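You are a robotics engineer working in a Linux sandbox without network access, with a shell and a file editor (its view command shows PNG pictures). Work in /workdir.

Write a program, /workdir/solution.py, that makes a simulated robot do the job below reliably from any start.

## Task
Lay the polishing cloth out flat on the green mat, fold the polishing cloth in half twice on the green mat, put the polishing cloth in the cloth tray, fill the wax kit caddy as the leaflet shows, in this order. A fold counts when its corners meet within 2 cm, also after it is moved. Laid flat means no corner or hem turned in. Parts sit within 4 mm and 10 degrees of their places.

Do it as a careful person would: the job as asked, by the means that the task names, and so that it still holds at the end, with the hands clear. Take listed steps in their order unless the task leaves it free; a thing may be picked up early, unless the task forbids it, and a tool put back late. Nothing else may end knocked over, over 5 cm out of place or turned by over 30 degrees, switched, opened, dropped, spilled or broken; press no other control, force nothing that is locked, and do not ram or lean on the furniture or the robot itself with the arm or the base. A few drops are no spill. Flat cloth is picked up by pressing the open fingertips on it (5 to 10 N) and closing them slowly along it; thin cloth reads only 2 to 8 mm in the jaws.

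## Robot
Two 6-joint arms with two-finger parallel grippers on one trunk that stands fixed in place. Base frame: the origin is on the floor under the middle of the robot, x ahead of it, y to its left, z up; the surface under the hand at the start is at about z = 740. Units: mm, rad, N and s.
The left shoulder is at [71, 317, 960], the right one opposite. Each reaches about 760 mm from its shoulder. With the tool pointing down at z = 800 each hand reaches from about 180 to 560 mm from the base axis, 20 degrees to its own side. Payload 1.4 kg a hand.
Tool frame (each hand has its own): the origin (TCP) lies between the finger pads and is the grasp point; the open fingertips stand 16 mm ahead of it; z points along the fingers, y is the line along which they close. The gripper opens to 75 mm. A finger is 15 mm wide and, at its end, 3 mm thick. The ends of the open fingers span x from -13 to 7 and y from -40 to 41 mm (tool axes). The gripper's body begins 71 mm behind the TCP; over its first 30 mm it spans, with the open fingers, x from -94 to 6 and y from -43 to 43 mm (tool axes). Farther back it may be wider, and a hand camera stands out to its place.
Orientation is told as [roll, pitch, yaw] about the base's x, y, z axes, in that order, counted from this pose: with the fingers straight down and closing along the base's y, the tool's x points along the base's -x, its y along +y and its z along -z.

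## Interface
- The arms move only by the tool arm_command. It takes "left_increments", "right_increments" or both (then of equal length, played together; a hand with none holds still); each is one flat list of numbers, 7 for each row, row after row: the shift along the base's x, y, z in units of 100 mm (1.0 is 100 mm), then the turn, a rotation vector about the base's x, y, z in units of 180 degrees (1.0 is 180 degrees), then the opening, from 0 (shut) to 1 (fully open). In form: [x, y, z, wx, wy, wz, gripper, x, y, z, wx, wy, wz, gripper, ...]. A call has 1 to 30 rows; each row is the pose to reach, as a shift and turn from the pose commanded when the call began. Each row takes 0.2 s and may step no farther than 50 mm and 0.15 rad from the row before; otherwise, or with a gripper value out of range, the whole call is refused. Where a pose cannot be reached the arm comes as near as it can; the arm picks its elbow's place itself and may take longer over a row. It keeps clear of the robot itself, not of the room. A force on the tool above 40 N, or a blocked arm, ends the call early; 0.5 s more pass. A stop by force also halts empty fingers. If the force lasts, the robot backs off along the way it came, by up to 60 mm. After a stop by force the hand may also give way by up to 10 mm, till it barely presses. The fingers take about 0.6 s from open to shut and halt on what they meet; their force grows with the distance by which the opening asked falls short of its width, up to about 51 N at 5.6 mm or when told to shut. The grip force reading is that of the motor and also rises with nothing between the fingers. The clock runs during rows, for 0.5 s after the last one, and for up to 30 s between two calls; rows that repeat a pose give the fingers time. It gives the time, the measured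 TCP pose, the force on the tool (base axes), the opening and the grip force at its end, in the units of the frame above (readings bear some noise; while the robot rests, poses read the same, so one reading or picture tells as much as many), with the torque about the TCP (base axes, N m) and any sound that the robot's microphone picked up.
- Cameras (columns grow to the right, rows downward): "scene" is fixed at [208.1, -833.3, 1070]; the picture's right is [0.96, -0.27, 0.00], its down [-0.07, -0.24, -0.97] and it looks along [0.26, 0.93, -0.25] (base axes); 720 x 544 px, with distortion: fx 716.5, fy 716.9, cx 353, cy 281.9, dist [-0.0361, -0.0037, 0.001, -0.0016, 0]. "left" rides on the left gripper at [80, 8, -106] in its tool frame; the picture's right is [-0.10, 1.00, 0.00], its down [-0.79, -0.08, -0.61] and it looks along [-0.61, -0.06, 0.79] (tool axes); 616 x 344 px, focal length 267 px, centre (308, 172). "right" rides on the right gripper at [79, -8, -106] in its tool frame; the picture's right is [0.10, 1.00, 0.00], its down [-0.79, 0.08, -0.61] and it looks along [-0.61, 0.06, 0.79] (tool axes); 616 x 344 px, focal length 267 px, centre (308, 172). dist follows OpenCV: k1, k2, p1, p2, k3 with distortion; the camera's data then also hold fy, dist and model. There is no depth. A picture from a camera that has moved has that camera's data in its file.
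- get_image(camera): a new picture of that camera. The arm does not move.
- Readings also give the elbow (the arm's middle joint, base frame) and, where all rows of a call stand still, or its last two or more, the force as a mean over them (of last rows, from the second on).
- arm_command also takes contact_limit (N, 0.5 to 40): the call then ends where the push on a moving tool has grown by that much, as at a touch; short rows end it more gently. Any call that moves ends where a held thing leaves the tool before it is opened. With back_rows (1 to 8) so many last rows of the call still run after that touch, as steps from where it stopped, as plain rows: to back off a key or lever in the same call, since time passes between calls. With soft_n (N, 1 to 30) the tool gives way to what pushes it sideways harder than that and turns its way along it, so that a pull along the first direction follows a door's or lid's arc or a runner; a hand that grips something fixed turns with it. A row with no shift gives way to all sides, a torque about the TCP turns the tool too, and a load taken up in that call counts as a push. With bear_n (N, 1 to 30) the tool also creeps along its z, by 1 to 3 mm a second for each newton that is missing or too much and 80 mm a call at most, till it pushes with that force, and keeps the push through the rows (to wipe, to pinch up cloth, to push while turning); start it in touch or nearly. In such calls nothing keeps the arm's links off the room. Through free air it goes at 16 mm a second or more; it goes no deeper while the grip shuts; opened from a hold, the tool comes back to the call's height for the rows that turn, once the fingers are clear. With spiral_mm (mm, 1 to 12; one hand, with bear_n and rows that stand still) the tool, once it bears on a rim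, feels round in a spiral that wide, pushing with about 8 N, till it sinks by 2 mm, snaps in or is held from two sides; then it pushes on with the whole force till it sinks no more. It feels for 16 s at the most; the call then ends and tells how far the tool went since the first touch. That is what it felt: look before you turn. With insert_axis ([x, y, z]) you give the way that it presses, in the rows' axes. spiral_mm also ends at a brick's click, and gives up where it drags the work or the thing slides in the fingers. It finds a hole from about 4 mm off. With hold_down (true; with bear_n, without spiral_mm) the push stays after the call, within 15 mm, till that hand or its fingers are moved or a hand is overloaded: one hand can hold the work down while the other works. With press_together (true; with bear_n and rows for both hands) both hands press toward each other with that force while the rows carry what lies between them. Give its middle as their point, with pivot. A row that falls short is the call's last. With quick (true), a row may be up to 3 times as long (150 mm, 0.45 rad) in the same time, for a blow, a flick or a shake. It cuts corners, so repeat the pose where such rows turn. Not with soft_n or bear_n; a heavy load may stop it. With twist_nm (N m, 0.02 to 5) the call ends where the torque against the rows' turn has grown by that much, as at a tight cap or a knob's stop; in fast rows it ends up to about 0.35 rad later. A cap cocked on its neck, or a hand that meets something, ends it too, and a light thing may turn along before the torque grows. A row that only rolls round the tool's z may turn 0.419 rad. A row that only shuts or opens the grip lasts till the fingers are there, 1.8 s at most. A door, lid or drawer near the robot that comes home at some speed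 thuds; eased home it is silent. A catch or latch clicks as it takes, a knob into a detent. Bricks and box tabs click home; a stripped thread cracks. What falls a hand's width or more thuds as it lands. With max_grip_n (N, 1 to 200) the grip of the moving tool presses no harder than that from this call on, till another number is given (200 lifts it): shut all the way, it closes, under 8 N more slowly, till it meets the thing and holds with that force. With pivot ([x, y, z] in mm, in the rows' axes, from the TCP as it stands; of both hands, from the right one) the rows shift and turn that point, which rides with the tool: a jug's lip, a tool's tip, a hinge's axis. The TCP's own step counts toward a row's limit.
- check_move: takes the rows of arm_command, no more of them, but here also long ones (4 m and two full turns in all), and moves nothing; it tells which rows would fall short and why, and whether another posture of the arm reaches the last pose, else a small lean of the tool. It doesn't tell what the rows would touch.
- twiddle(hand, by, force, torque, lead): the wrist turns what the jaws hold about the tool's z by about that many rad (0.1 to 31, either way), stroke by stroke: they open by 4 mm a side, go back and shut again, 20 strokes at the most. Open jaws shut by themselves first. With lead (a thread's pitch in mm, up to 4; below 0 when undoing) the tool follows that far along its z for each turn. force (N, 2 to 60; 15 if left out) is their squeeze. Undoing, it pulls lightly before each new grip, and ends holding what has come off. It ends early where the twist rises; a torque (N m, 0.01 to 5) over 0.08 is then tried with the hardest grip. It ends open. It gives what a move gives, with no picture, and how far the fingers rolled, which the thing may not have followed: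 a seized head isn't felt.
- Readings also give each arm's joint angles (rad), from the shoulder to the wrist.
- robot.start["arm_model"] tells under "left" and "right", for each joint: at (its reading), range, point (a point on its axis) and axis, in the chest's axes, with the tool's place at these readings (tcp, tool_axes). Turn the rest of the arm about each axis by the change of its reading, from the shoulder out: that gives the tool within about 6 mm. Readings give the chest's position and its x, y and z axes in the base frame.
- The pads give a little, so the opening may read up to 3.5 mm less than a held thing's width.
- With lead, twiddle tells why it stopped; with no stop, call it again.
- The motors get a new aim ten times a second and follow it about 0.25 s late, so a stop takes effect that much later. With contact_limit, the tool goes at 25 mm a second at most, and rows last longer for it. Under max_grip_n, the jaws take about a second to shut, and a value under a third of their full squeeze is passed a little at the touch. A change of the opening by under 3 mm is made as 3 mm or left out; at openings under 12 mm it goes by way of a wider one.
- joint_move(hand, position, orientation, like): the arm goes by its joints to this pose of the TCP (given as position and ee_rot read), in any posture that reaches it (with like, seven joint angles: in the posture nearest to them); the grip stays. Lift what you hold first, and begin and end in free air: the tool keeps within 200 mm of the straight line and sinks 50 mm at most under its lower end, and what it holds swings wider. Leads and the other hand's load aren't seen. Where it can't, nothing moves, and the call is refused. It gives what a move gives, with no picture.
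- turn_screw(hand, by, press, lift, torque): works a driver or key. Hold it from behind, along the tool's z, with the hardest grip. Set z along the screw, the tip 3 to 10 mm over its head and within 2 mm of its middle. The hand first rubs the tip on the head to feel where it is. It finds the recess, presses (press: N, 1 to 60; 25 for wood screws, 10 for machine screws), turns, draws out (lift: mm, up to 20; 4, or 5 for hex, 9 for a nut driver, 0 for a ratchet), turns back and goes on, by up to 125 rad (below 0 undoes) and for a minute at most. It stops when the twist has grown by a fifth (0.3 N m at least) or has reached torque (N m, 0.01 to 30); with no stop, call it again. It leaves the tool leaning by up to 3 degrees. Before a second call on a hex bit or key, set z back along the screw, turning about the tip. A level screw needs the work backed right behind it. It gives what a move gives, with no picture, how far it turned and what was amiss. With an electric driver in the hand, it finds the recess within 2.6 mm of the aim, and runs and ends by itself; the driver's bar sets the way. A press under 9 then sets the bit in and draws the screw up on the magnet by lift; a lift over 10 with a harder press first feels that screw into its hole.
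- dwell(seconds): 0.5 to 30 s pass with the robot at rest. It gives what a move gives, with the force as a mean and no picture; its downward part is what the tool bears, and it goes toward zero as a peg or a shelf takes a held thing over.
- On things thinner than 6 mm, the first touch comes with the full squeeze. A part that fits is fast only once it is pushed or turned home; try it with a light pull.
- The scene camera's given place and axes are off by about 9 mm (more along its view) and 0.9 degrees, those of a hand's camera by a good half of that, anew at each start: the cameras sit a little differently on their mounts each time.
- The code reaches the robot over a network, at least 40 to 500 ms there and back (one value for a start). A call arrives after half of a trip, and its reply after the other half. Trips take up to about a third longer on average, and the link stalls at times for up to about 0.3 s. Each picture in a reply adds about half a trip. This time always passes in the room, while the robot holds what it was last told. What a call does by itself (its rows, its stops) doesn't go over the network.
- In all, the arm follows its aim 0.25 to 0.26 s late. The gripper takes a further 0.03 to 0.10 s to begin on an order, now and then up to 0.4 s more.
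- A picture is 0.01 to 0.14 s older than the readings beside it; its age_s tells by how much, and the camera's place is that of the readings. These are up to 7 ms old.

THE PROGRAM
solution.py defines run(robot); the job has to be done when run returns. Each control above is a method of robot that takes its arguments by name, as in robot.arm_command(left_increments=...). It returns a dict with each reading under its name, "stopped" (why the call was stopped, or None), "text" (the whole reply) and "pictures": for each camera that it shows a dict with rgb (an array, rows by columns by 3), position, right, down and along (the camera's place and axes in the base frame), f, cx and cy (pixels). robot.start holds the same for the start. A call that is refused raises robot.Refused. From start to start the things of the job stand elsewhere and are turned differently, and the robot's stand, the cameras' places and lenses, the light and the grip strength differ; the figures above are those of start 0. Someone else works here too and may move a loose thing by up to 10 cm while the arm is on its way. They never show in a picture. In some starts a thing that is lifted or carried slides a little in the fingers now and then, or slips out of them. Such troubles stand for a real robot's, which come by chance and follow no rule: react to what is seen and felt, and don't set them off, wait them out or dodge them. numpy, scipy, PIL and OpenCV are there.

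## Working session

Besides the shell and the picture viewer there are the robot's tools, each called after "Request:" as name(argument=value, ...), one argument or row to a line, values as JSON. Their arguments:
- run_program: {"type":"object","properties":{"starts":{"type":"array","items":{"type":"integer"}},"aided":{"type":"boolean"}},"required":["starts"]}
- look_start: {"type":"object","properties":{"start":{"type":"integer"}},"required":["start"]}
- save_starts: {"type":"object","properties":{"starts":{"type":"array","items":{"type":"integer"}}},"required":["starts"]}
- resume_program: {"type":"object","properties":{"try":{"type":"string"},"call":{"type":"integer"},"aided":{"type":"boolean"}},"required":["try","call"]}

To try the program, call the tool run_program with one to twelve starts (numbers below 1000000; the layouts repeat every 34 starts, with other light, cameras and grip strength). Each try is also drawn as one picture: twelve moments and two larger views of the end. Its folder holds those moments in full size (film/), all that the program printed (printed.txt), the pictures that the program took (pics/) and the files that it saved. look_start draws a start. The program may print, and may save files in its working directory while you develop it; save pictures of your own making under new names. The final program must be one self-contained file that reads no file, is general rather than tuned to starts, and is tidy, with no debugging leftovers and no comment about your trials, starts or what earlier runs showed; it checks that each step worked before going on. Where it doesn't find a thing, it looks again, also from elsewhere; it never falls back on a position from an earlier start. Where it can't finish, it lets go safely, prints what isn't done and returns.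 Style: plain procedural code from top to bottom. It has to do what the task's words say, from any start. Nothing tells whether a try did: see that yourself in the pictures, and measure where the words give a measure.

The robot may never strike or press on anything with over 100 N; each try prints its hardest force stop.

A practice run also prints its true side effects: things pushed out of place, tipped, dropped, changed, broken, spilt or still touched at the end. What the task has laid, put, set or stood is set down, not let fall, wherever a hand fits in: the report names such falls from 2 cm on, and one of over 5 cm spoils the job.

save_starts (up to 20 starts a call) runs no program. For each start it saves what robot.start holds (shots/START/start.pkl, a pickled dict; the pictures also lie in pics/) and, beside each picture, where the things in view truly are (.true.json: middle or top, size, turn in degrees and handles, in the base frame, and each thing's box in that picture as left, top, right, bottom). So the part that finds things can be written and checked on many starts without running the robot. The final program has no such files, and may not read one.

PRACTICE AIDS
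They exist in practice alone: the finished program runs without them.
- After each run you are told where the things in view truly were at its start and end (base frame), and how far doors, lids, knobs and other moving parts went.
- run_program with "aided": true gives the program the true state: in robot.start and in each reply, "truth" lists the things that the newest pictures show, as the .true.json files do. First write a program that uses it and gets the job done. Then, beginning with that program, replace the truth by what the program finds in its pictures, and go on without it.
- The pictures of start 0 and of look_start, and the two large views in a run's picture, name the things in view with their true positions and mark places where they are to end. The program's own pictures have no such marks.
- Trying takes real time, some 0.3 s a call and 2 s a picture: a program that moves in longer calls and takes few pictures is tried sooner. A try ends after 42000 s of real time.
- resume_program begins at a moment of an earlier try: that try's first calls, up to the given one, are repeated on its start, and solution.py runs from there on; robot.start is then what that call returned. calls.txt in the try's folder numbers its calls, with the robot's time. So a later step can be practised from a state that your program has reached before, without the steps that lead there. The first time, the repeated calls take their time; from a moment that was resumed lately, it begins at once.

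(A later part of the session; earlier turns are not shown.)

View /workdir/view/m.png

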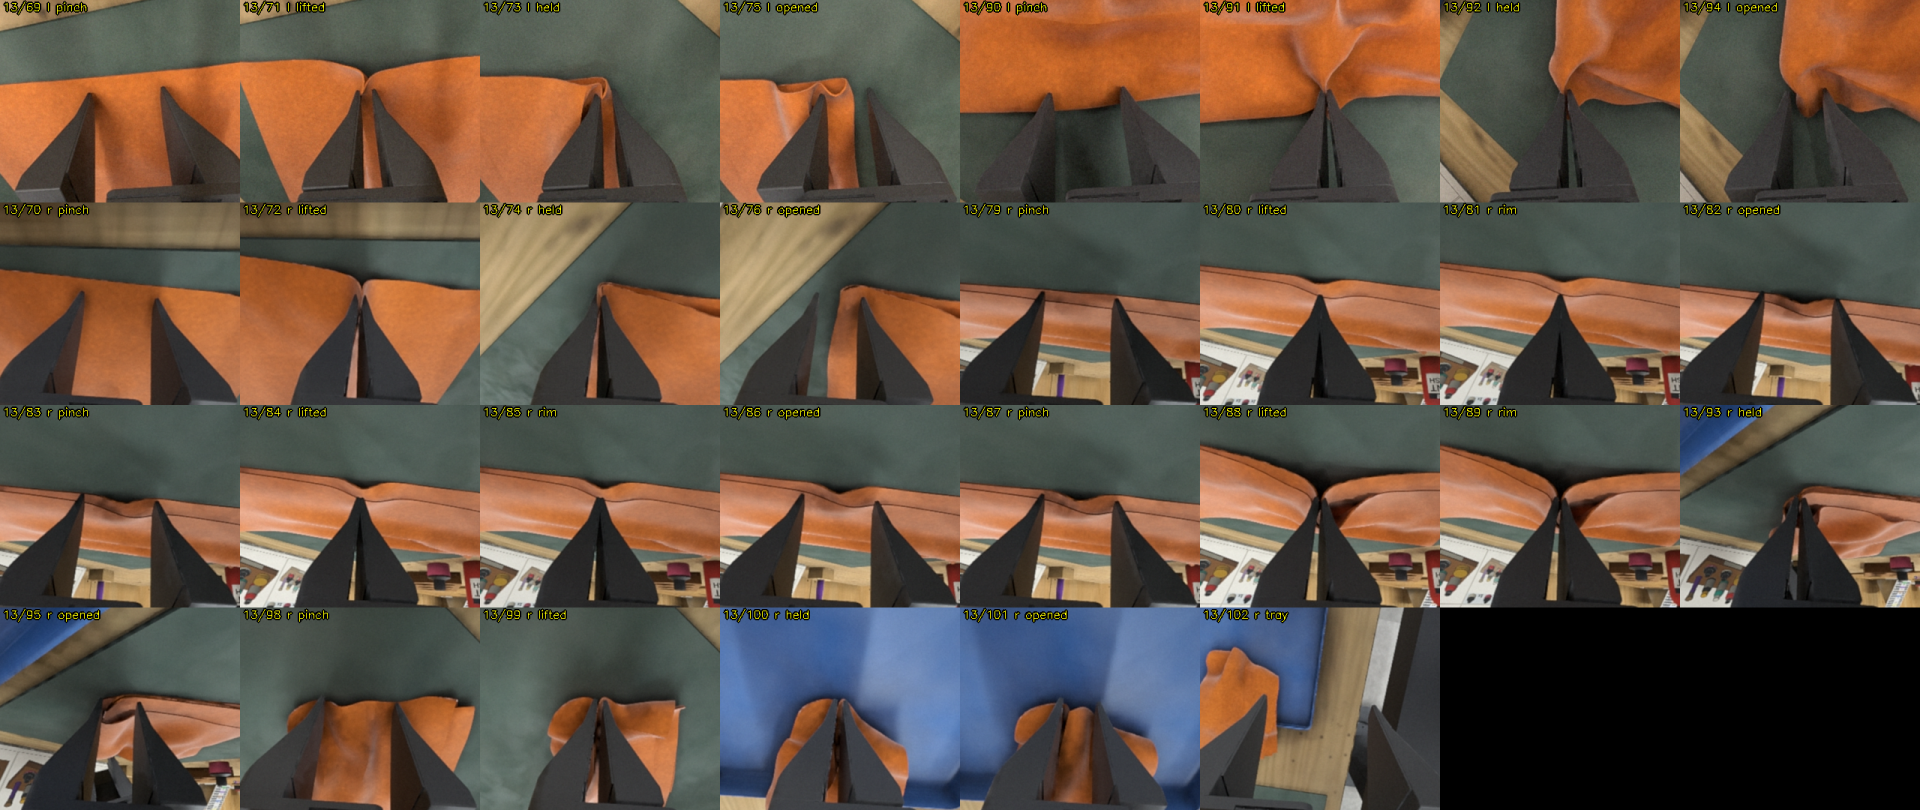

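```bash
cd /workdir; ls; wc -l src/*.py
```

```text
__pycache__
dev
pics
runs
shots
solution.py
src
start0
view
   253 src/p1_model.py
   361 src/p2_motion.py
   345 src/p3_sight.py
   126 src/p4_cloth_sight.py
   378 src/p5_cloth.py
   152 src/p6_fold.py
    47 src/x_dev.py
     3 src/x_layouts.py
    15 src/x_resume.py
  1680 total
```

```bash
cd /workdir; cat src/p1_model.py src/p2_motion.py
```

```text
"""Spread, fold and stow the polishing cloth, then fill the wax kit caddy.

Lengths are in mm and angles in rad, in the base frame. Poses are true poses: the errors of
the arms and of the hand cameras are estimated from the mat, the caddy and the fingertips.
"""
import itertools
import pickle, time  #DEV

import cv2
import numpy as np
from scipy.ndimage import gaussian_filter1d, maximum_filter1d, minimum_filter1d
from scipy.optimize import least_squares
from scipy.spatial.transform import Rotation

DEG = np.pi / 180
UP = np.array([0.0, 0.0, 1.0])
HANDS = ("left", "right")
OTHER = {"left": "right", "right": "left"}

# The robot.
SHOULDER = {"left": np.array([60.0, 300.0, 960.0]), "right": np.array([60.0, -300.0, 960.0])}
UPPER_ARM, FOREARM, FOREARM_BEND = 264.0, np.hypot(245, 60), np.arctan2(60, 245)
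WRIST_TO_TCP = np.array([44.0, 0.0, 166.3])
TOOL_DOWN = np.diag([-1.0, 1.0, -1.0])
JOINT_LOW = np.array([-2.5, -1.536, 0.035, -1.536, -1.536, -2.059])
JOINT_HIGH = np.array([2.5, 2.059, 3.054, 1.536, 1.536, 2.059])
LINK_MASS = np.array([0.15, 1.47, 0.98, 0.47, 0.4, 0.7])
STIFFNESS = np.array([80.0, 80, 80, 10, 10, 10])
FRICTION_LAG = np.array([0.22, 0.42, 0.55, 0.40, 0.45, 0.40]) * DEG
GEAR_PLAY = np.array([0.15, 0.04, 0.02, 0.02, 0.07, 0.05]) * DEG
EXTRA_TILTS = np.arange(-60, 96, 2.5) * DEG
FULL_OPENING = 75.0
TIP_AHEAD = 16.0
# A finger from its tip on: z in the tool frame, x of its curved back, its thickness.
FINGER_PROFILE = np.array([[16, -6.5, 3], [5, -15, 4.6], [-5, -22.3, 6.5], [-12, -26, 8.2], [-26, -36, 14],
                           [-40, -49, 20], [-52, -66, 23], [-63, -94, 24]])

# Errors of one arm: joint offsets, sag per N m, play under gravity, shift and lean of its
# foot, shift and turn of its camera. Both arms, the mat and the caddy share one estimate.
OFFSET, SAG, PLAY = slice(0, 6), slice(6, 12), slice(12, 18)
SHIFT, LEAN, CAMERA_SHIFT, CAMERA_TURN = slice(18, 21), slice(21, 24), slice(24, 27), slice(27, 30)
ERROR_MEAN = np.r_[np.zeros(6), np.array([0, .03, .1, .2, 0, 0, 0, 0, 0, .1, .1, .35]) * DEG, np.zeros(12)]
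ERROR_SPREAD = np.r_[np.array([.7, 1, 1.5, 2, 2, 2.5, 0, .1, .15, .4, .3, 0, 0, .05, .08, .2, .15, .3]) * DEG,
                     7, 3, 3, .3 * DEG, .6 * DEG, 0, 3.5, 3.5, 3.5, np.full(3, .45 * DEG)]
SLOTS = {"left": slice(0, 30), "right": slice(30, 60), "mat": slice(60, 63), "caddy": slice(63, 66)}

# The things of the job.
TABLE_Z, MAT_Z = 740.0, 743.0
MAT_HALF = np.array([180.0, 210.0])
SHORT, LONG, DIAGONAL = 300.0, 360.0, 469.0
PINCH_PUSH, RIDGE_OPENING = 8.0, 50.0

state = {}


class GiveUp(Exception):
    """The job cannot be carried on."""


def log(*words):  #DEV
    with np.printoptions(precision=1, suppress=True, linewidth=200), open("log.txt", "a") as f:  #DEV
        print("%6.1f %5d" % (state["reading"]["time_s"], time.time() - state["t0"]), *words, file=f)  #DEV


# ---------------------------------------------------------------- geometry

def turn(axis, angle):
    """Rotation matrices about the x (0), y (1) or z (2) axis."""
    angle = np.asarray(angle, float)
    matrix = np.zeros(angle.shape + (3, 3))
    i, j = (axis + 1) % 3, (axis + 2) % 3
    matrix[..., axis, axis] = 1
    matrix[..., i, i] = matrix[..., j, j] = np.cos(angle)
    matrix[..., j, i] = np.sin(angle)
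    matrix[..., i, j] = -np.sin(angle)
    return matrix


def spun(vector):
    return Rotation.from_rotvec(vector).as_matrix()


def turn_between(first, second):
    return Rotation.from_matrix(second @ first.T).as_rotvec()


def apply(matrix, vector):
    return np.einsum("...ij,...j->...i", matrix, vector)


def length(vector):
    return np.linalg.norm(vector, axis=-1)


def unit(vector):
    vector = np.asarray(vector, float)
    return vector / (length(vector)[..., None] + 1e-9)


def bearing(vector):
    return np.arctan2(vector[..., 1], vector[..., 0])


def heading(angle):
    return np.stack([np.cos(angle), np.sin(angle)], -1)


def wrapped(angle):
    return (angle + np.pi) % (2 * np.pi) - np.pi


def across(vector):
    return np.stack([-vector[..., 1], vector[..., 0]], -1)


def at_height(xy, z):
    xy = np.asarray(xy, float)[..., :2]
    return np.concatenate([xy, np.broadcast_to(np.asarray(z, float)[..., None], xy.shape[:-1] + (1,))], -1)


def combinations(*choices):
    """One flat array for each argument, together holding every combination."""
    return [grid.ravel() for grid in np.meshgrid(*choices, indexing="ij")]


def tool_turn(yaw, tilt=0.0, side=0.0, spin=0.0):
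    """Tool axes: fingers down and facing yaw, then tilted forward, to the side, and spun."""
    return turn(2, yaw) @ turn(1, -np.asarray(tilt)) @ turn(0, side) @ turn(2, spin) @ TOOL_DOWN


# ---------------------------------------------------------------- arm model

def chain(hand, q):
    """Joint places, joint axes, TCP and tool axes of a flawless arm."""
    frame = turn(2, q[..., 0])
    place = SHOULDER[hand] + np.zeros(q.shape[:-1] + (3,))
    places, axes = [place], [frame[..., 2]]
    steps = (((20, 0, 0), 1, 0), ((0, 0, UPPER_ARM), 1, np.pi / 2), ((245, 0, 60), 1, np.pi / 2),
             ((0, 0, -74), 0, 0), ((0, 0, 0), 2, 0))
    for joint, (link, axis, zero) in enumerate(steps, 1):
        place = place + frame @ np.array(link, float)
        frame = frame @ turn(axis, q[..., joint] - zero)
        places.append(place)
        axes.append(frame[..., axis])
    frame = frame @ TOOL_DOWN
    return np.stack(places, -2), np.stack(axes, -2), place + frame @ WRIST_TO_TCP, frame


def solve_chain(hand, position, axes):
    """Joint angles of a flawless arm; not a number where the pose is too far."""
    wrist = position - axes @ WRIST_TO_TCP - SHOULDER[hand]
    swing = bearing(wrist)
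    rest = turn(2, -swing) @ axes @ TOOL_DOWN
    pitch = np.arctan2(rest[..., 0, 2], rest[..., 2, 2])
    out = length(wrist[..., :2]) - 20 + 74 * np.sin(pitch)
    up = wrist[..., 2] + 74 * np.cos(pitch)
    span = np.hypot(out, up)
    with np.errstate(invalid="ignore"):
        shoulder = np.arctan2(out, up) - np.arccos((UPPER_ARM ** 2 + span ** 2 - FOREARM ** 2) / (2 * UPPER_ARM * span))
        elbow = np.arccos((span ** 2 - UPPER_ARM ** 2 - FOREARM ** 2) / (2 * UPPER_ARM * FOREARM)) + FOREARM_BEND
    return np.stack([swing, shoulder, elbow, pitch - shoulder - elbow + np.pi,
                     -np.arcsin(np.clip(rest[..., 1, 2], -1, 1)), np.arctan2(rest[..., 1, 0], rest[..., 1, 1])], -1)


def gravity_torque(hand, q):
    places, axes, _, tool = chain(hand, q)
    centres = (places + np.concatenate([places[..., 1:, :], places[..., 5:, :]], -2)) / 2
    centres[..., 5, :] += tool @ np.array([5.0, 0.0, 70.0])
    weight = 9.81e-3 * LINK_MASS[:, None]
    moment = np.flip(np.cumsum(np.flip(weight * centres, -2), -2), -2) - np.cumsum(weight[::-1], 0)[::-1] * places
    return np.sum(np.cross(UP, moment) * axes, -1)


def yielding(hand, q, force):
    """How far the motors' aims lie beyond q when the fingertips push with this force."""
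    places, axes, position, tool = chain(hand, q)
    tips = position + TIP_AHEAD * tool[..., 2]
    return 1e-3 * np.cross(axes, tips[..., None, :] - places) @ force / STIFFNESS


def errors_of(name):
    return state["estimate"][SLOTS[name]]


def joint_error(hand, q):
    errors, torque = errors_of(hand), gravity_torque(hand, q)
    return errors[OFFSET] + errors[SAG] * torque + errors[PLAY] * np.tanh(torque / 0.05)


def true_pose(hand, q, sense=0.0):
    """Where the tool is when the motors read q; sense is the way that each joint last went."""
    errors = errors_of(hand)
    _, _, position, axes = chain(hand, q + joint_error(hand, q) - GEAR_PLAY * sense)
    lean = spun(errors[LEAN])
    return SHOULDER[hand] + errors[SHIFT] + (position - SHOULDER[hand]) @ lean.T, lean @ axes


def motor_angles(hand, position, axes):
    errors = errors_of(hand)
    lean = spun(errors[LEAN])
    q = solve_chain(hand, SHOULDER[hand] + (position - SHOULDER[hand] - errors[SHIFT]) @ lean, lean.T @ axes)
    return q - joint_error(hand, q - errors[OFFSET])


def slack(q):
    """How far the joints are from their ends and the arm from being stretched; below 0 is out of reach."""
    ends = np.minimum(q - JOINT_LOW, JOINT_HIGH - q).min(-1) - 0.035
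    return np.nan_to_num(np.minimum(ends, (q[..., 2] - FOREARM_BEND - 0.3) / 2), nan=-1.0)


def camera_pose(hand, position, axes):
    errors, (place, turned) = errors_of(hand), state["mount"][hand]
    return position + axes @ (place + errors[CAMERA_SHIFT]), axes @ spun(errors[CAMERA_TURN]) @ turned


def read_angles(hand):
    angles, sign = state["reading"][hand + "_joint angles"], 1 if hand == "left" else -1
    return np.array([-sign * angles[0], angles[1], angles[3], angles[4], sign * (angles[5] - np.pi / 2), sign * angles[6]])


def read_sense(hand):
    return np.tanh((state["aim"][hand] - read_angles(hand)) / 0.004)


def tool_pose(hand):
    return true_pose(hand, read_angles(hand), read_sense(hand))


def jaw_width(hand):
    return state["reading"][hand + "_grip_width"]


def wake(robot):
    """Take over the start readings; nothing is known yet of the room."""
    state.clear()
    state.update(robot=robot, reading=robot.start, aim={}, goal={}, sense={}, push={}, grip={}, mount={}, lens={},
                 holding={}, parts={}, fixtures={}, pictures=[])
    state["t0"] = time.time()  #DEV
    state["estimate"] = np.r_[ERROR_MEAN, ERROR_MEAN, np.zeros(6)]
    state["doubt"] = np.diag(np.r_[ERROR_SPREAD, ERROR_SPREAD, np.zeros(6)] ** 2)
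    for hand in HANDS:
        q, picture = read_angles(hand), robot.start["pictures"][hand]
        _, _, position, axes = chain(hand, q)
        state["aim"][hand], state["goal"][hand], state["sense"][hand], state["push"][hand] = q, q, np.zeros(6), np.zeros(3)
        state["grip"][hand] = jaw_width(hand)
        state["mount"][hand] = (axes.T @ (picture["position"] - position), axes.T @ given_axes(picture))
        state["lens"][hand] = (picture["f"], np.array([picture["cx"], picture["cy"]]), picture["rgb"].shape[1::-1])


def given_axes(picture):
    return Rotation.from_matrix(np.array([picture["right"], picture["down"], picture["along"]]).T).as_matrix()


# ---------------------------------------------------------------- clearance

def hand_points(opening):
    """Points on the fingers, the gripper's body and the camera's stick, in the tool frame."""
    points = []
    for z, back, thick in FINGER_PROFILE:
        for x, side in itertools.product(np.linspace(6, back, 2 + int(6 - back) // 22), (-1, 1)):
            points += [(x, side * opening / 2, z), (x, side * (opening / 2 + thick * (1 - (6 - x) / 170)), z)]
    points += itertools.product((-94, -69, -44, -19, 6), (-47, -24, 0, 24, 47), (-71, -98))
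    points += [(x, 0, -112) for x in (20, 40, 60)]
    points += itertools.product((70, 102), (-19, 19), (-98, -128))
    return np.array(points, float)


def arm_balls(hand, q):
    """Centres and radii of balls that cover the wrist and the two long links."""
    places, _, position, axes = chain(hand, q + errors_of(hand)[OFFSET])
    shoulder, elbow, knuckle, wrist = (places[..., k, :] for k in (1, 2, 3, 4))
    centres = [wrist + axes[..., 2] * 40, wrist, (wrist + knuckle) / 2, knuckle]
    centres += [elbow + (knuckle - elbow) * k / 4 for k in range(4)] + [(shoulder + elbow) / 2]
    return np.stack(centres, -2) + errors_of(hand)[SHIFT], np.array([36, 52, 52, 42, 45, 40, 40, 40, 45.0])


def box_distance(points, box):
    centre, axes, half = box
    beyond = np.abs((points - centre) @ axes) - half
    return length(np.maximum(beyond, 0)) + np.minimum(beyond.max(-1), 0)


def post_distance(points, xy, radius, top):
    out, up = length(points[..., :2] - xy) - radius, points[..., 2] - top
    return np.hypot(np.maximum(out, 0), np.maximum(up, 0)) + np.minimum(np.maximum(out, up), 0)


def room_distance(points, ignore=()):
    """Distance from points to the nearest thing that stands on the table or belongs to the robot's trunk."""
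    nearest = box_distance(points, (np.array([-20.0, 0, 875]), np.eye(3), np.array([150.0, 400, 45])))
    nearest = np.minimum(nearest, box_distance(points, (np.array([0.0, 0, 840]), np.eye(3), np.array([170.0, 170, 80]))))
    nearest = np.minimum(nearest, post_distance(points, np.array([-40.0, 0]), 60, 1700))
    for name, box in state["fixtures"].items():
        if name not in ignore:
            nearest = np.minimum(nearest, box_distance(points, box))
    for name, part in state["parts"].items():
        if name not in ignore:
            for radius, height in part["shape"]:
                nearest = np.minimum(nearest, post_distance(points, part["xy"], radius, part["foot"] + height))
    return nearest


def clearance(hand, q, opening, ignore=(), other=None):
    """Least gap between an arm at q and the room or the other arm; the fingertips may touch the table."""
    position, axes = true_pose(hand, q)
    model = hand_points(opening)
    points = position[..., None, :] + model @ np.swapaxes(axes, -1, -2)
    centres, radii = arm_balls(hand, q)
    gap = np.minimum(room_distance(points, ignore).min(-1), (room_distance(centres[..., :8, :], ignore) - radii[:8]).min(-1))
    gap = np.minimum(gap, points[..., model[:, 2] < -30, 2].min(-1) - TABLE_Z)
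    if "arm" not in ignore:
        other = state["goal"][OTHER[hand]] if other is None else other
        gap = np.minimum(gap, arms_gap(hand, q, other))
    return np.nan_to_num(gap, nan=-99.0)


def padded_balls(hand, q):
    """Centres and radii of balls that cover an arm and its hand, with the margin that the robot keeps by itself."""
    pairs = np.array([[0, 12, -2, 22], [-15, 18, -30, 30], [-48, 20, -56, 34], [-10, 20, -58, 32], [-72, 22, -85, 38], [-22, 22, -85, 38]], float)
    hand_balls = np.vstack([pairs, pairs * (1, -1, 1, 1), [[45, 0, -112, 23], [86, 0, -112, 36]]])
    centres, radii = arm_balls(hand, q)
    position, axes = true_pose(hand, q)
    return (np.concatenate([centres, position[..., None, :] + hand_balls[:, :3] @ np.swapaxes(axes, -1, -2)], -2),
            np.r_[radii + (15, 19, 19, 22, 33, 22, 22, 22, 25), hand_balls[:, 3]])


def arms_gap(hand, q, other):
    """Least gap between this arm at q and the other one at its angles."""
    (mine, my_radii), (theirs, their_radii) = padded_balls(hand, q), padded_balls(OTHER[hand], other)
    squares = np.sum(mine ** 2, -1)[..., :, None] + np.sum(theirs ** 2, -1)[..., None, :] - 2 * mine @ np.swapaxes(theirs, -1, -2)
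    return (np.sqrt(np.abs(squares)) - my_radii[:, None] - their_radii).min((-1, -2))


# ---------------------------------------------------------------- motion

def goal_pose(hand):
    return true_pose(hand, state["goal"][hand])


def straight(first, second, count):
    """Poses on the line from one pose to another, without the first."""
    share = np.arange(1, count + 1)[:, None] / count
    return first[0] + share * (second[0] - first[0]), spun(share * turn_between(first[1], second[1])) @ first[1]


def line_rows(hand, start, position, axes, step):
    first = true_pose(hand, start)
    count = max(length(position - first[0]) / step, length(turn_between(first[1], axes)) / min(0.12, step / 120))
    return motor_angles(hand, *straight(first, (position, axes), int(np.ceil(count + 1e-6))))


def joint_rows(hand, start, end, step):
    shares = np.linspace(0, 1, 41)
    effort = np.r_[0, np.cumsum(row_effort(hand, start + shares[:, None] * (end - start), step, 0.12) + 1e-9)]
    shares = np.interp(np.linspace(0, effort[-1], int(np.ceil(effort[-1])) + 1)[1:], effort, shares)
    return start + shares[:, None] * (end - start)


def play(paths, grips=None, rest=0, push=0.0, drag=(0.0, 0.0), **options):
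    """Run rows of motor angles, for one hand or both. Tells whether all were carried out.

    The fingertips press down with push, and sideways with drag times as much.
    """
    grips = grips or {}
    count = rest + max([len(rows) for rows in paths.values()] + [np.size(grip) for grip in grips.values()])
    tracks, pieces = {}, np.ones(count, int)
    for hand in set(paths) | set(grips):
        rows, grip = np.reshape(paths.get(hand, state["goal"][hand]), (-1, 6)), np.atleast_1d(grips.get(hand, state["grip"][hand]))
        if np.isnan(rows).any():
            raise GiveUp("a pose is out of reach")
        aims = motor_aims(hand, prolonged(rows, count), np.outer(prolonged(np.atleast_1d(push), count), np.r_[drag, -1]))
        tracks[hand] = aims, prolonged(grip, count)
        pieces = np.maximum(pieces, np.ceil(row_effort(hand, aims, 47.0, 0.14)).astype(int))
    marks = np.concatenate([row + np.arange(1, number + 1) / number for row, number in enumerate(pieces)])
    for begin in range(0, len(marks), 30):
        increments = {}
        for hand, (aims, grip) in tracks.items():
            chunk = marks[begin:begin + 30]
            rows = np.stack([np.interp(chunk, np.arange(count + 1), column) for column in aims.T], -1)
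            increments[hand + "_increments"] = to_increments(hand, rows, grip[np.ceil(chunk).astype(int) - 1])
        reading = state["reading"] = state["robot"].arm_command(**increments, **options)
        state.setdefault("calls", []).append(({hand: state["aim"][hand].copy() for hand in HANDS}, {k: v for k, v in reading.items() if k != "pictures"}, options))  #DEV
        for hand in tracks:  #DEV
            log(" ", hand, len(increments[hand + "_increments"]) // 7, "rows to", goal_pose(hand)[0], "off", tool_pose(hand)[0] - goal_pose(hand)[0], "F", reading[hand + "_force"], "w", jaw_width(hand), reading["stopped"] or "", [(k, v) for k, v in reading.items() if not k.startswith(("left_", "right_", "chest", "time", "text", "pictures", "stopped", "truth", "left joints", "right joints", "stops so far"))] or "")  #DEV
        if reading["stopped"] or any("out of reach" in key for key in reading):
            log("  TEXT", [line for line in reading["text"].splitlines() if not line.startswith(("left_", "right_", "chest", "time", "left joints", "right joints"))])  #DEV
            for hand in tracks:
                state["goal"][hand] = state["aim"][hand] = read_angles(hand)
                state["sense"][hand], state["push"][hand] = np.zeros(6), np.zeros(3)
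            return False
    return True


def prolonged(rows, count):
    return rows[np.minimum(np.arange(count), len(rows) - 1)]


def row_effort(hand, rows, step, swing):
    """The steps from row to row, as shares of the longest allowed shift or turn."""
    _, _, positions, axes = chain(hand, rows)
    turns = Rotation.from_matrix(axes[1:] @ np.swapaxes(axes[:-1], 1, 2)).magnitude()
    return np.maximum(length(np.diff(positions, axis=0)) / step, turns / swing)


def motor_aims(hand, rows, pushes):
    """The aims for the motors, from the present one on: each joint is led by as much as friction and the push hold it back."""
    aims = [state["aim"][hand]]
    for q, push in zip(rows, pushes):
        changed = np.any(q != state["goal"][hand]) or np.any(push != state["push"][hand])
        state["sense"][hand] = np.clip(state["sense"][hand] + (q - state["goal"][hand]) / 0.003, -1, 1)
        state["goal"][hand], state["push"][hand] = q, push
        aims.append(q + FRICTION_LAG * state["sense"][hand] + yielding(hand, q, push) if changed else aims[-1])
    return np.array(aims)


def to_increments(hand, aims, grips):
    _, _, origin, origin_axes = chain(hand, state["aim"][hand])
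    _, _, positions, axes = chain(hand, aims)
    state["aim"][hand], state["grip"][hand] = aims[-1], grips[-1]
    rows = np.c_[(positions - origin) / 100, turn_between(origin_axes, axes) / np.pi, np.clip(np.divide(grips, FULL_OPENING), 0, 1)]
    return rows.ravel().tolist()


def slide(hand, position, axes=None, step=25.0, grip=None, **options):
    """Move the tool on a straight line."""
    axes = goal_pose(hand)[1] if axes is None else axes
    rows = line_rows(hand, state["goal"][hand], np.asarray(position, float), axes, step)
    return play({hand: rows}, None if grip is None else {hand: grip}, **options)


def settle(hands, within=1.5, tries=2):
    """Push the joints that friction has left short of their goal."""
    for _ in range(tries):
        increments = {}
        for hand in hands:
            if length(tool_pose(hand)[0] - goal_pose(hand)[0]) > within:
                q, aim = read_angles(hand), state["aim"][hand]
                missing = state["goal"][hand] + GEAR_PLAY * read_sense(hand) - q
                way = np.sign(missing)
                pushed = q + missing + way * np.maximum(FRICTION_LAG * 0.8, way * (aim - q))
                pushed = np.where(np.abs(missing) > 0.1 * DEG, pushed, aim)
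                pushed = state["goal"][hand] + np.clip(pushed - state["goal"][hand], -2 * DEG, 2 * DEG)
                increments[hand + "_increments"] = to_increments(hand, pushed[None], [state["grip"][hand]])
        if not increments:
            return
        state["reading"] = state["robot"].arm_command(**increments)
        log("  settle", [tool_pose(hand)[0] - goal_pose(hand)[0] for hand in hands])  #DEV


def raised(hand, q, rise, retreat):
    """The posture that holds the tool higher and nearer, tilted outward as far as the wrist needs; or None."""
    position, axes = true_pose(hand, q)
    outward = np.array([np.cos(q[0]), np.sin(q[0]), 0.0])
    tilt, back = combinations(np.arange(0, 70, 6) * DEG, np.array([0.0, 25, 50, -25]))
    options = motor_angles(hand, position + rise * UP - (back[:, None] + retreat) * outward, spun(tilt[:, None] * np.cross(outward, UP)) @ axes)
    cost = np.where(slack(options) > 0.01, tilt + np.abs(back) / 60, np.inf)
    return options[np.argmin(cost)] if np.isfinite(cost.min()) else None


def route(hand, end, opening, ignore=(), step=42.0, load=None):
    """Rows to a posture that keep clear of the room: direct if possible, else over the top."""
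    start = state["goal"][hand]

    def gaps(rows):
        gap = clearance(hand, rows, opening, ignore)
        position, axes = true_pose(hand, rows)
        gap = np.minimum(gap, position[:, 2] - MAT_Z)
        if load is not None:
            points = position[:, None] + load @ np.swapaxes(axes, 1, 2)
            gap = np.minimum(gap, np.minimum(room_distance(points, ignore), points[..., 2] - TABLE_Z).min(-1))
        return gap

    first, last = gaps(np.array([start, end]))
    best, best_score = None, -np.inf
    for away, toward in sorted(itertools.product(((0, 0), (50, 0), (110, 0), (30, 65), (180, 0)), repeat=2), key=np.sum):
        stops = [start, raised(hand, start, *away) if any(away) else start, raised(hand, end, *toward) if any(toward) else end, end]
        if any(stop is None for stop in stops):
            continue
        legs = [(a, b) for a, b in zip(stops, stops[1:]) if a is not b]
        fine = np.vstack([joint_rows(hand, a, b, 14.0) for a, b in legs])
        way = np.cumsum(length(np.diff(true_pose(hand, np.vstack([start, fine]))[0], axis=0)))
        wanted = np.minimum(25, np.minimum(first - 2 + 0.2 * way, last - 2 + 0.2 * (way[-1] - way)))
        score = (gaps(fine) - wanted).min()
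        if score > best_score:
            best, best_score = legs, score
        if score >= 0:
            break
    if best_score < -15:
        return None
    return np.vstack([joint_rows(hand, a, b, step) for a, b in best])


def leaning(hand, position, axes):
    """Tilt, side tilt and spin of the tool, counted from the way that the arm reaches; the spin within the wrist's range."""
    rest = turn(2, -bearing(position - SHOULDER[hand])) @ axes @ TOOL_DOWN
    return np.stack([-np.arctan2(rest[..., 0, 2], rest[..., 2, 2]), -np.arcsin(rest[..., 1, 2]),
                     np.clip(np.arctan2(rest[..., 1, 0], rest[..., 1, 1]), -1.85, 1.85)], -1)


def tilted_postures(hand, positions, leanings, ignore=()):
    """For each position the postures with that leaning and any further tilt, and what each of them costs."""
    tilt, side, spin = leanings.T[..., None]
    options = motor_angles(hand, positions[:, None], tool_turn(bearing(positions - SHOULDER[hand])[:, None], tilt + EXTRA_TILTS, side, spin))
    usable = (slack(options) > 0) & (np.abs(tilt + EXTRA_TILTS) < 40 * DEG + (positions[:, 2:] - MAT_Z - 20) / 200)
    gap = np.zeros(usable.shape)
    gap[usable] = clearance(hand, options[usable], 10.0, ("arm", *ignore))
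    return options, np.where(gap > 0, EXTRA_TILTS ** 2 + (np.maximum(20 - gap, 0) / 10) ** 2, np.inf)


def carry_rows(hand, positions, axes, ignore=()):
    """Rows that take the TCP through the positions and end with these axes, tilted outward as far as the arm needs.

    A position that cannot be held is drawn toward the middle of the arm's range.
    """
    leanings = np.linspace(leaning(hand, *goal_pose(hand)), leaning(hand, positions[-1], axes), len(positions) + 1)[1:]
    options, cost = tilted_postures(hand, positions, leanings, ignore)
    for _ in range(20):
        beyond = ~np.isfinite(cost.min(1))
        if not beyond.any():
            break
        log("BEYOND", hand, positions[beyond].round().tolist())  #DEV
        easy = SHOULDER[hand] + at_height(380 * unit((positions - SHOULDER[hand])[:, :2]), -60)
        positions = positions + 8 * beyond[:, None] * unit(easy - positions)
        options[beyond], cost[beyond] = tilted_postures(hand, positions[beyond], leanings[beyond], ignore)
    else:
        raise GiveUp("the %s hand cannot carry the cloth that way" % hand)
    cost[-1] *= 20
    jump = 16 * (EXTRA_TILTS[:, None] - EXTRA_TILTS) ** 2
    total, came_from = 16 * EXTRA_TILTS ** 2 + cost[0], []
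    for row_cost in cost[1:]:
        came_from.append(np.argmin(total + jump, 1))
        total = np.min(total + jump, 1) + row_cost
    chosen = [int(np.argmin(total))]
    for links in came_from[::-1]:
        chosen.append(links[chosen[-1]])
    return options[np.arange(len(positions)), chosen[::-1]]


def parted(paths, ignore):
    """Both arms' rows with the tools leant so that the arms keep a gap; the TCPs go the same way."""
    poses = {hand: true_pose(hand, rows) for hand, rows in paths.items()}
    blend = np.maximum(1 - np.abs(np.linspace(0, 5, len(paths["left"]) + 1)[1:, None] - np.arange(1, 6)), 0)
    best, random = np.zeros((2, 5, 3)), np.random.default_rng(0)
    for spread in np.geomspace(0.25, 0.04, 30):
        trials = best + spread * random.normal(size=(24, 2, 5, 3)) * (random.random((24, 2, 5, 1)) < 0.35)
        trials[0] = best
        rows, cost = {}, 0.0
        for hand, lean in zip(HANDS, np.moveaxis(blend @ trials, 1, 0)):
            rows[hand] = motor_angles(hand, poses[hand][0], spun(lean.reshape(-1, 3)).reshape(lean.shape + (3,)) @ poses[hand][1])
            cost = cost + length(lean) ** 2 + 1000 * np.maximum(-slack(rows[hand]), 0)
            cost = cost + (np.maximum(12 - clearance(hand, rows[hand], 10.0, ("arm", *ignore)), 0) / 7) ** 2
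        cost = cost + (np.maximum(18 - arms_gap("left", rows["left"], rows["right"]), 0) / 7) ** 2
        chosen = np.argmin(np.nan_to_num(cost.sum(1), nan=np.inf))
        best = trials[chosen]
    return {hand: rows[hand][chosen] for hand in HANDS}


def carry(ways, step, axes=None, ignore=()):
    """Take one hand or both along their points, in step with each other, and on again if a slip ends the call."""
    ways = {hand: np.vstack([goal_pose(hand)[0], way]) for hand, way in ways.items()}
    legs = np.max([length(np.diff(way, axis=0)) for way in ways.values()], 0)
    along = np.r_[0, np.cumsum(legs + 1e-6)]
    marks = np.linspace(0, along[-1], int(np.ceil(along[-1] / step)) + 1)[1:]
    courses = {hand: (np.stack([np.interp(marks, along, column) for column in way.T], -1), axes[hand] if axes else goal_pose(hand)[1])
               for hand, way in ways.items()}
    paths = {hand: carry_rows(hand, *course, ignore) for hand, course in courses.items()}
    if len(paths) == 2 and arms_gap("left", paths["left"], paths["right"]).min() < 12:
        paths = parted(paths, ignore)
    if len(paths) == 2:  #DEV
        log("GAP", int(arms_gap("left", paths["left"], paths["right"]).min()))  #DEV
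    for _ in range(3):
        if play(paths):
            return True
        if "left the tool" not in str(state["reading"]["stopped"]):
            break
        reached = np.argmin(sum(length(rows - state["goal"][hand]) for hand, rows in paths.items()))
        paths = {hand: rows[reached:] for hand, rows in paths.items()}
    return False


def within_reach(points, axes, way, ignore=()):
    """The least shift along a way after which each hand can hold its point, with a little to spare."""
    for shift in sorted(np.arange(-240, 241, 10.0), key=abs):
        for hand, point in points.items():
            positions = point + np.outer([shift - 6, shift + 6], at_height(way, 0))
            if not np.isfinite(tilted_postures(hand, positions, leaning(hand, positions, axes[hand]), ignore)[1].min(1)).all():
                break
        else:
            return shift
    return 0.0


def travel(hand, end, grip=None, ignore=(), step=42.0, load=None):
    """Go to a posture through free air."""
    opening = state["grip"][hand] if grip is None else grip
    rows = route(hand, end, max(opening, jaw_width(hand)), ignore, step, load)
    if rows is None and OTHER[hand] not in state["holding"]:
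        park(OTHER[hand])
        rows = route(hand, end, max(opening, jaw_width(hand)), ignore, step, load)
    if rows is None:
        raise GiveUp("there is no free way for the %s arm" % hand)
    return play({hand: rows}, {hand: opening})


def park(hand):
    """Fold an arm away, high up on its own side."""
    sign = 1 if hand == "left" else -1
    q = np.array([sign * 0.75, -0.15, 1.65, 1.35, 0.0, 0.0])
    if np.abs(state["goal"][hand] - q).max() > 0.05:
        rows = route(hand, q, jaw_width(hand))
        if rows is not None:
            play({hand: rows})
```

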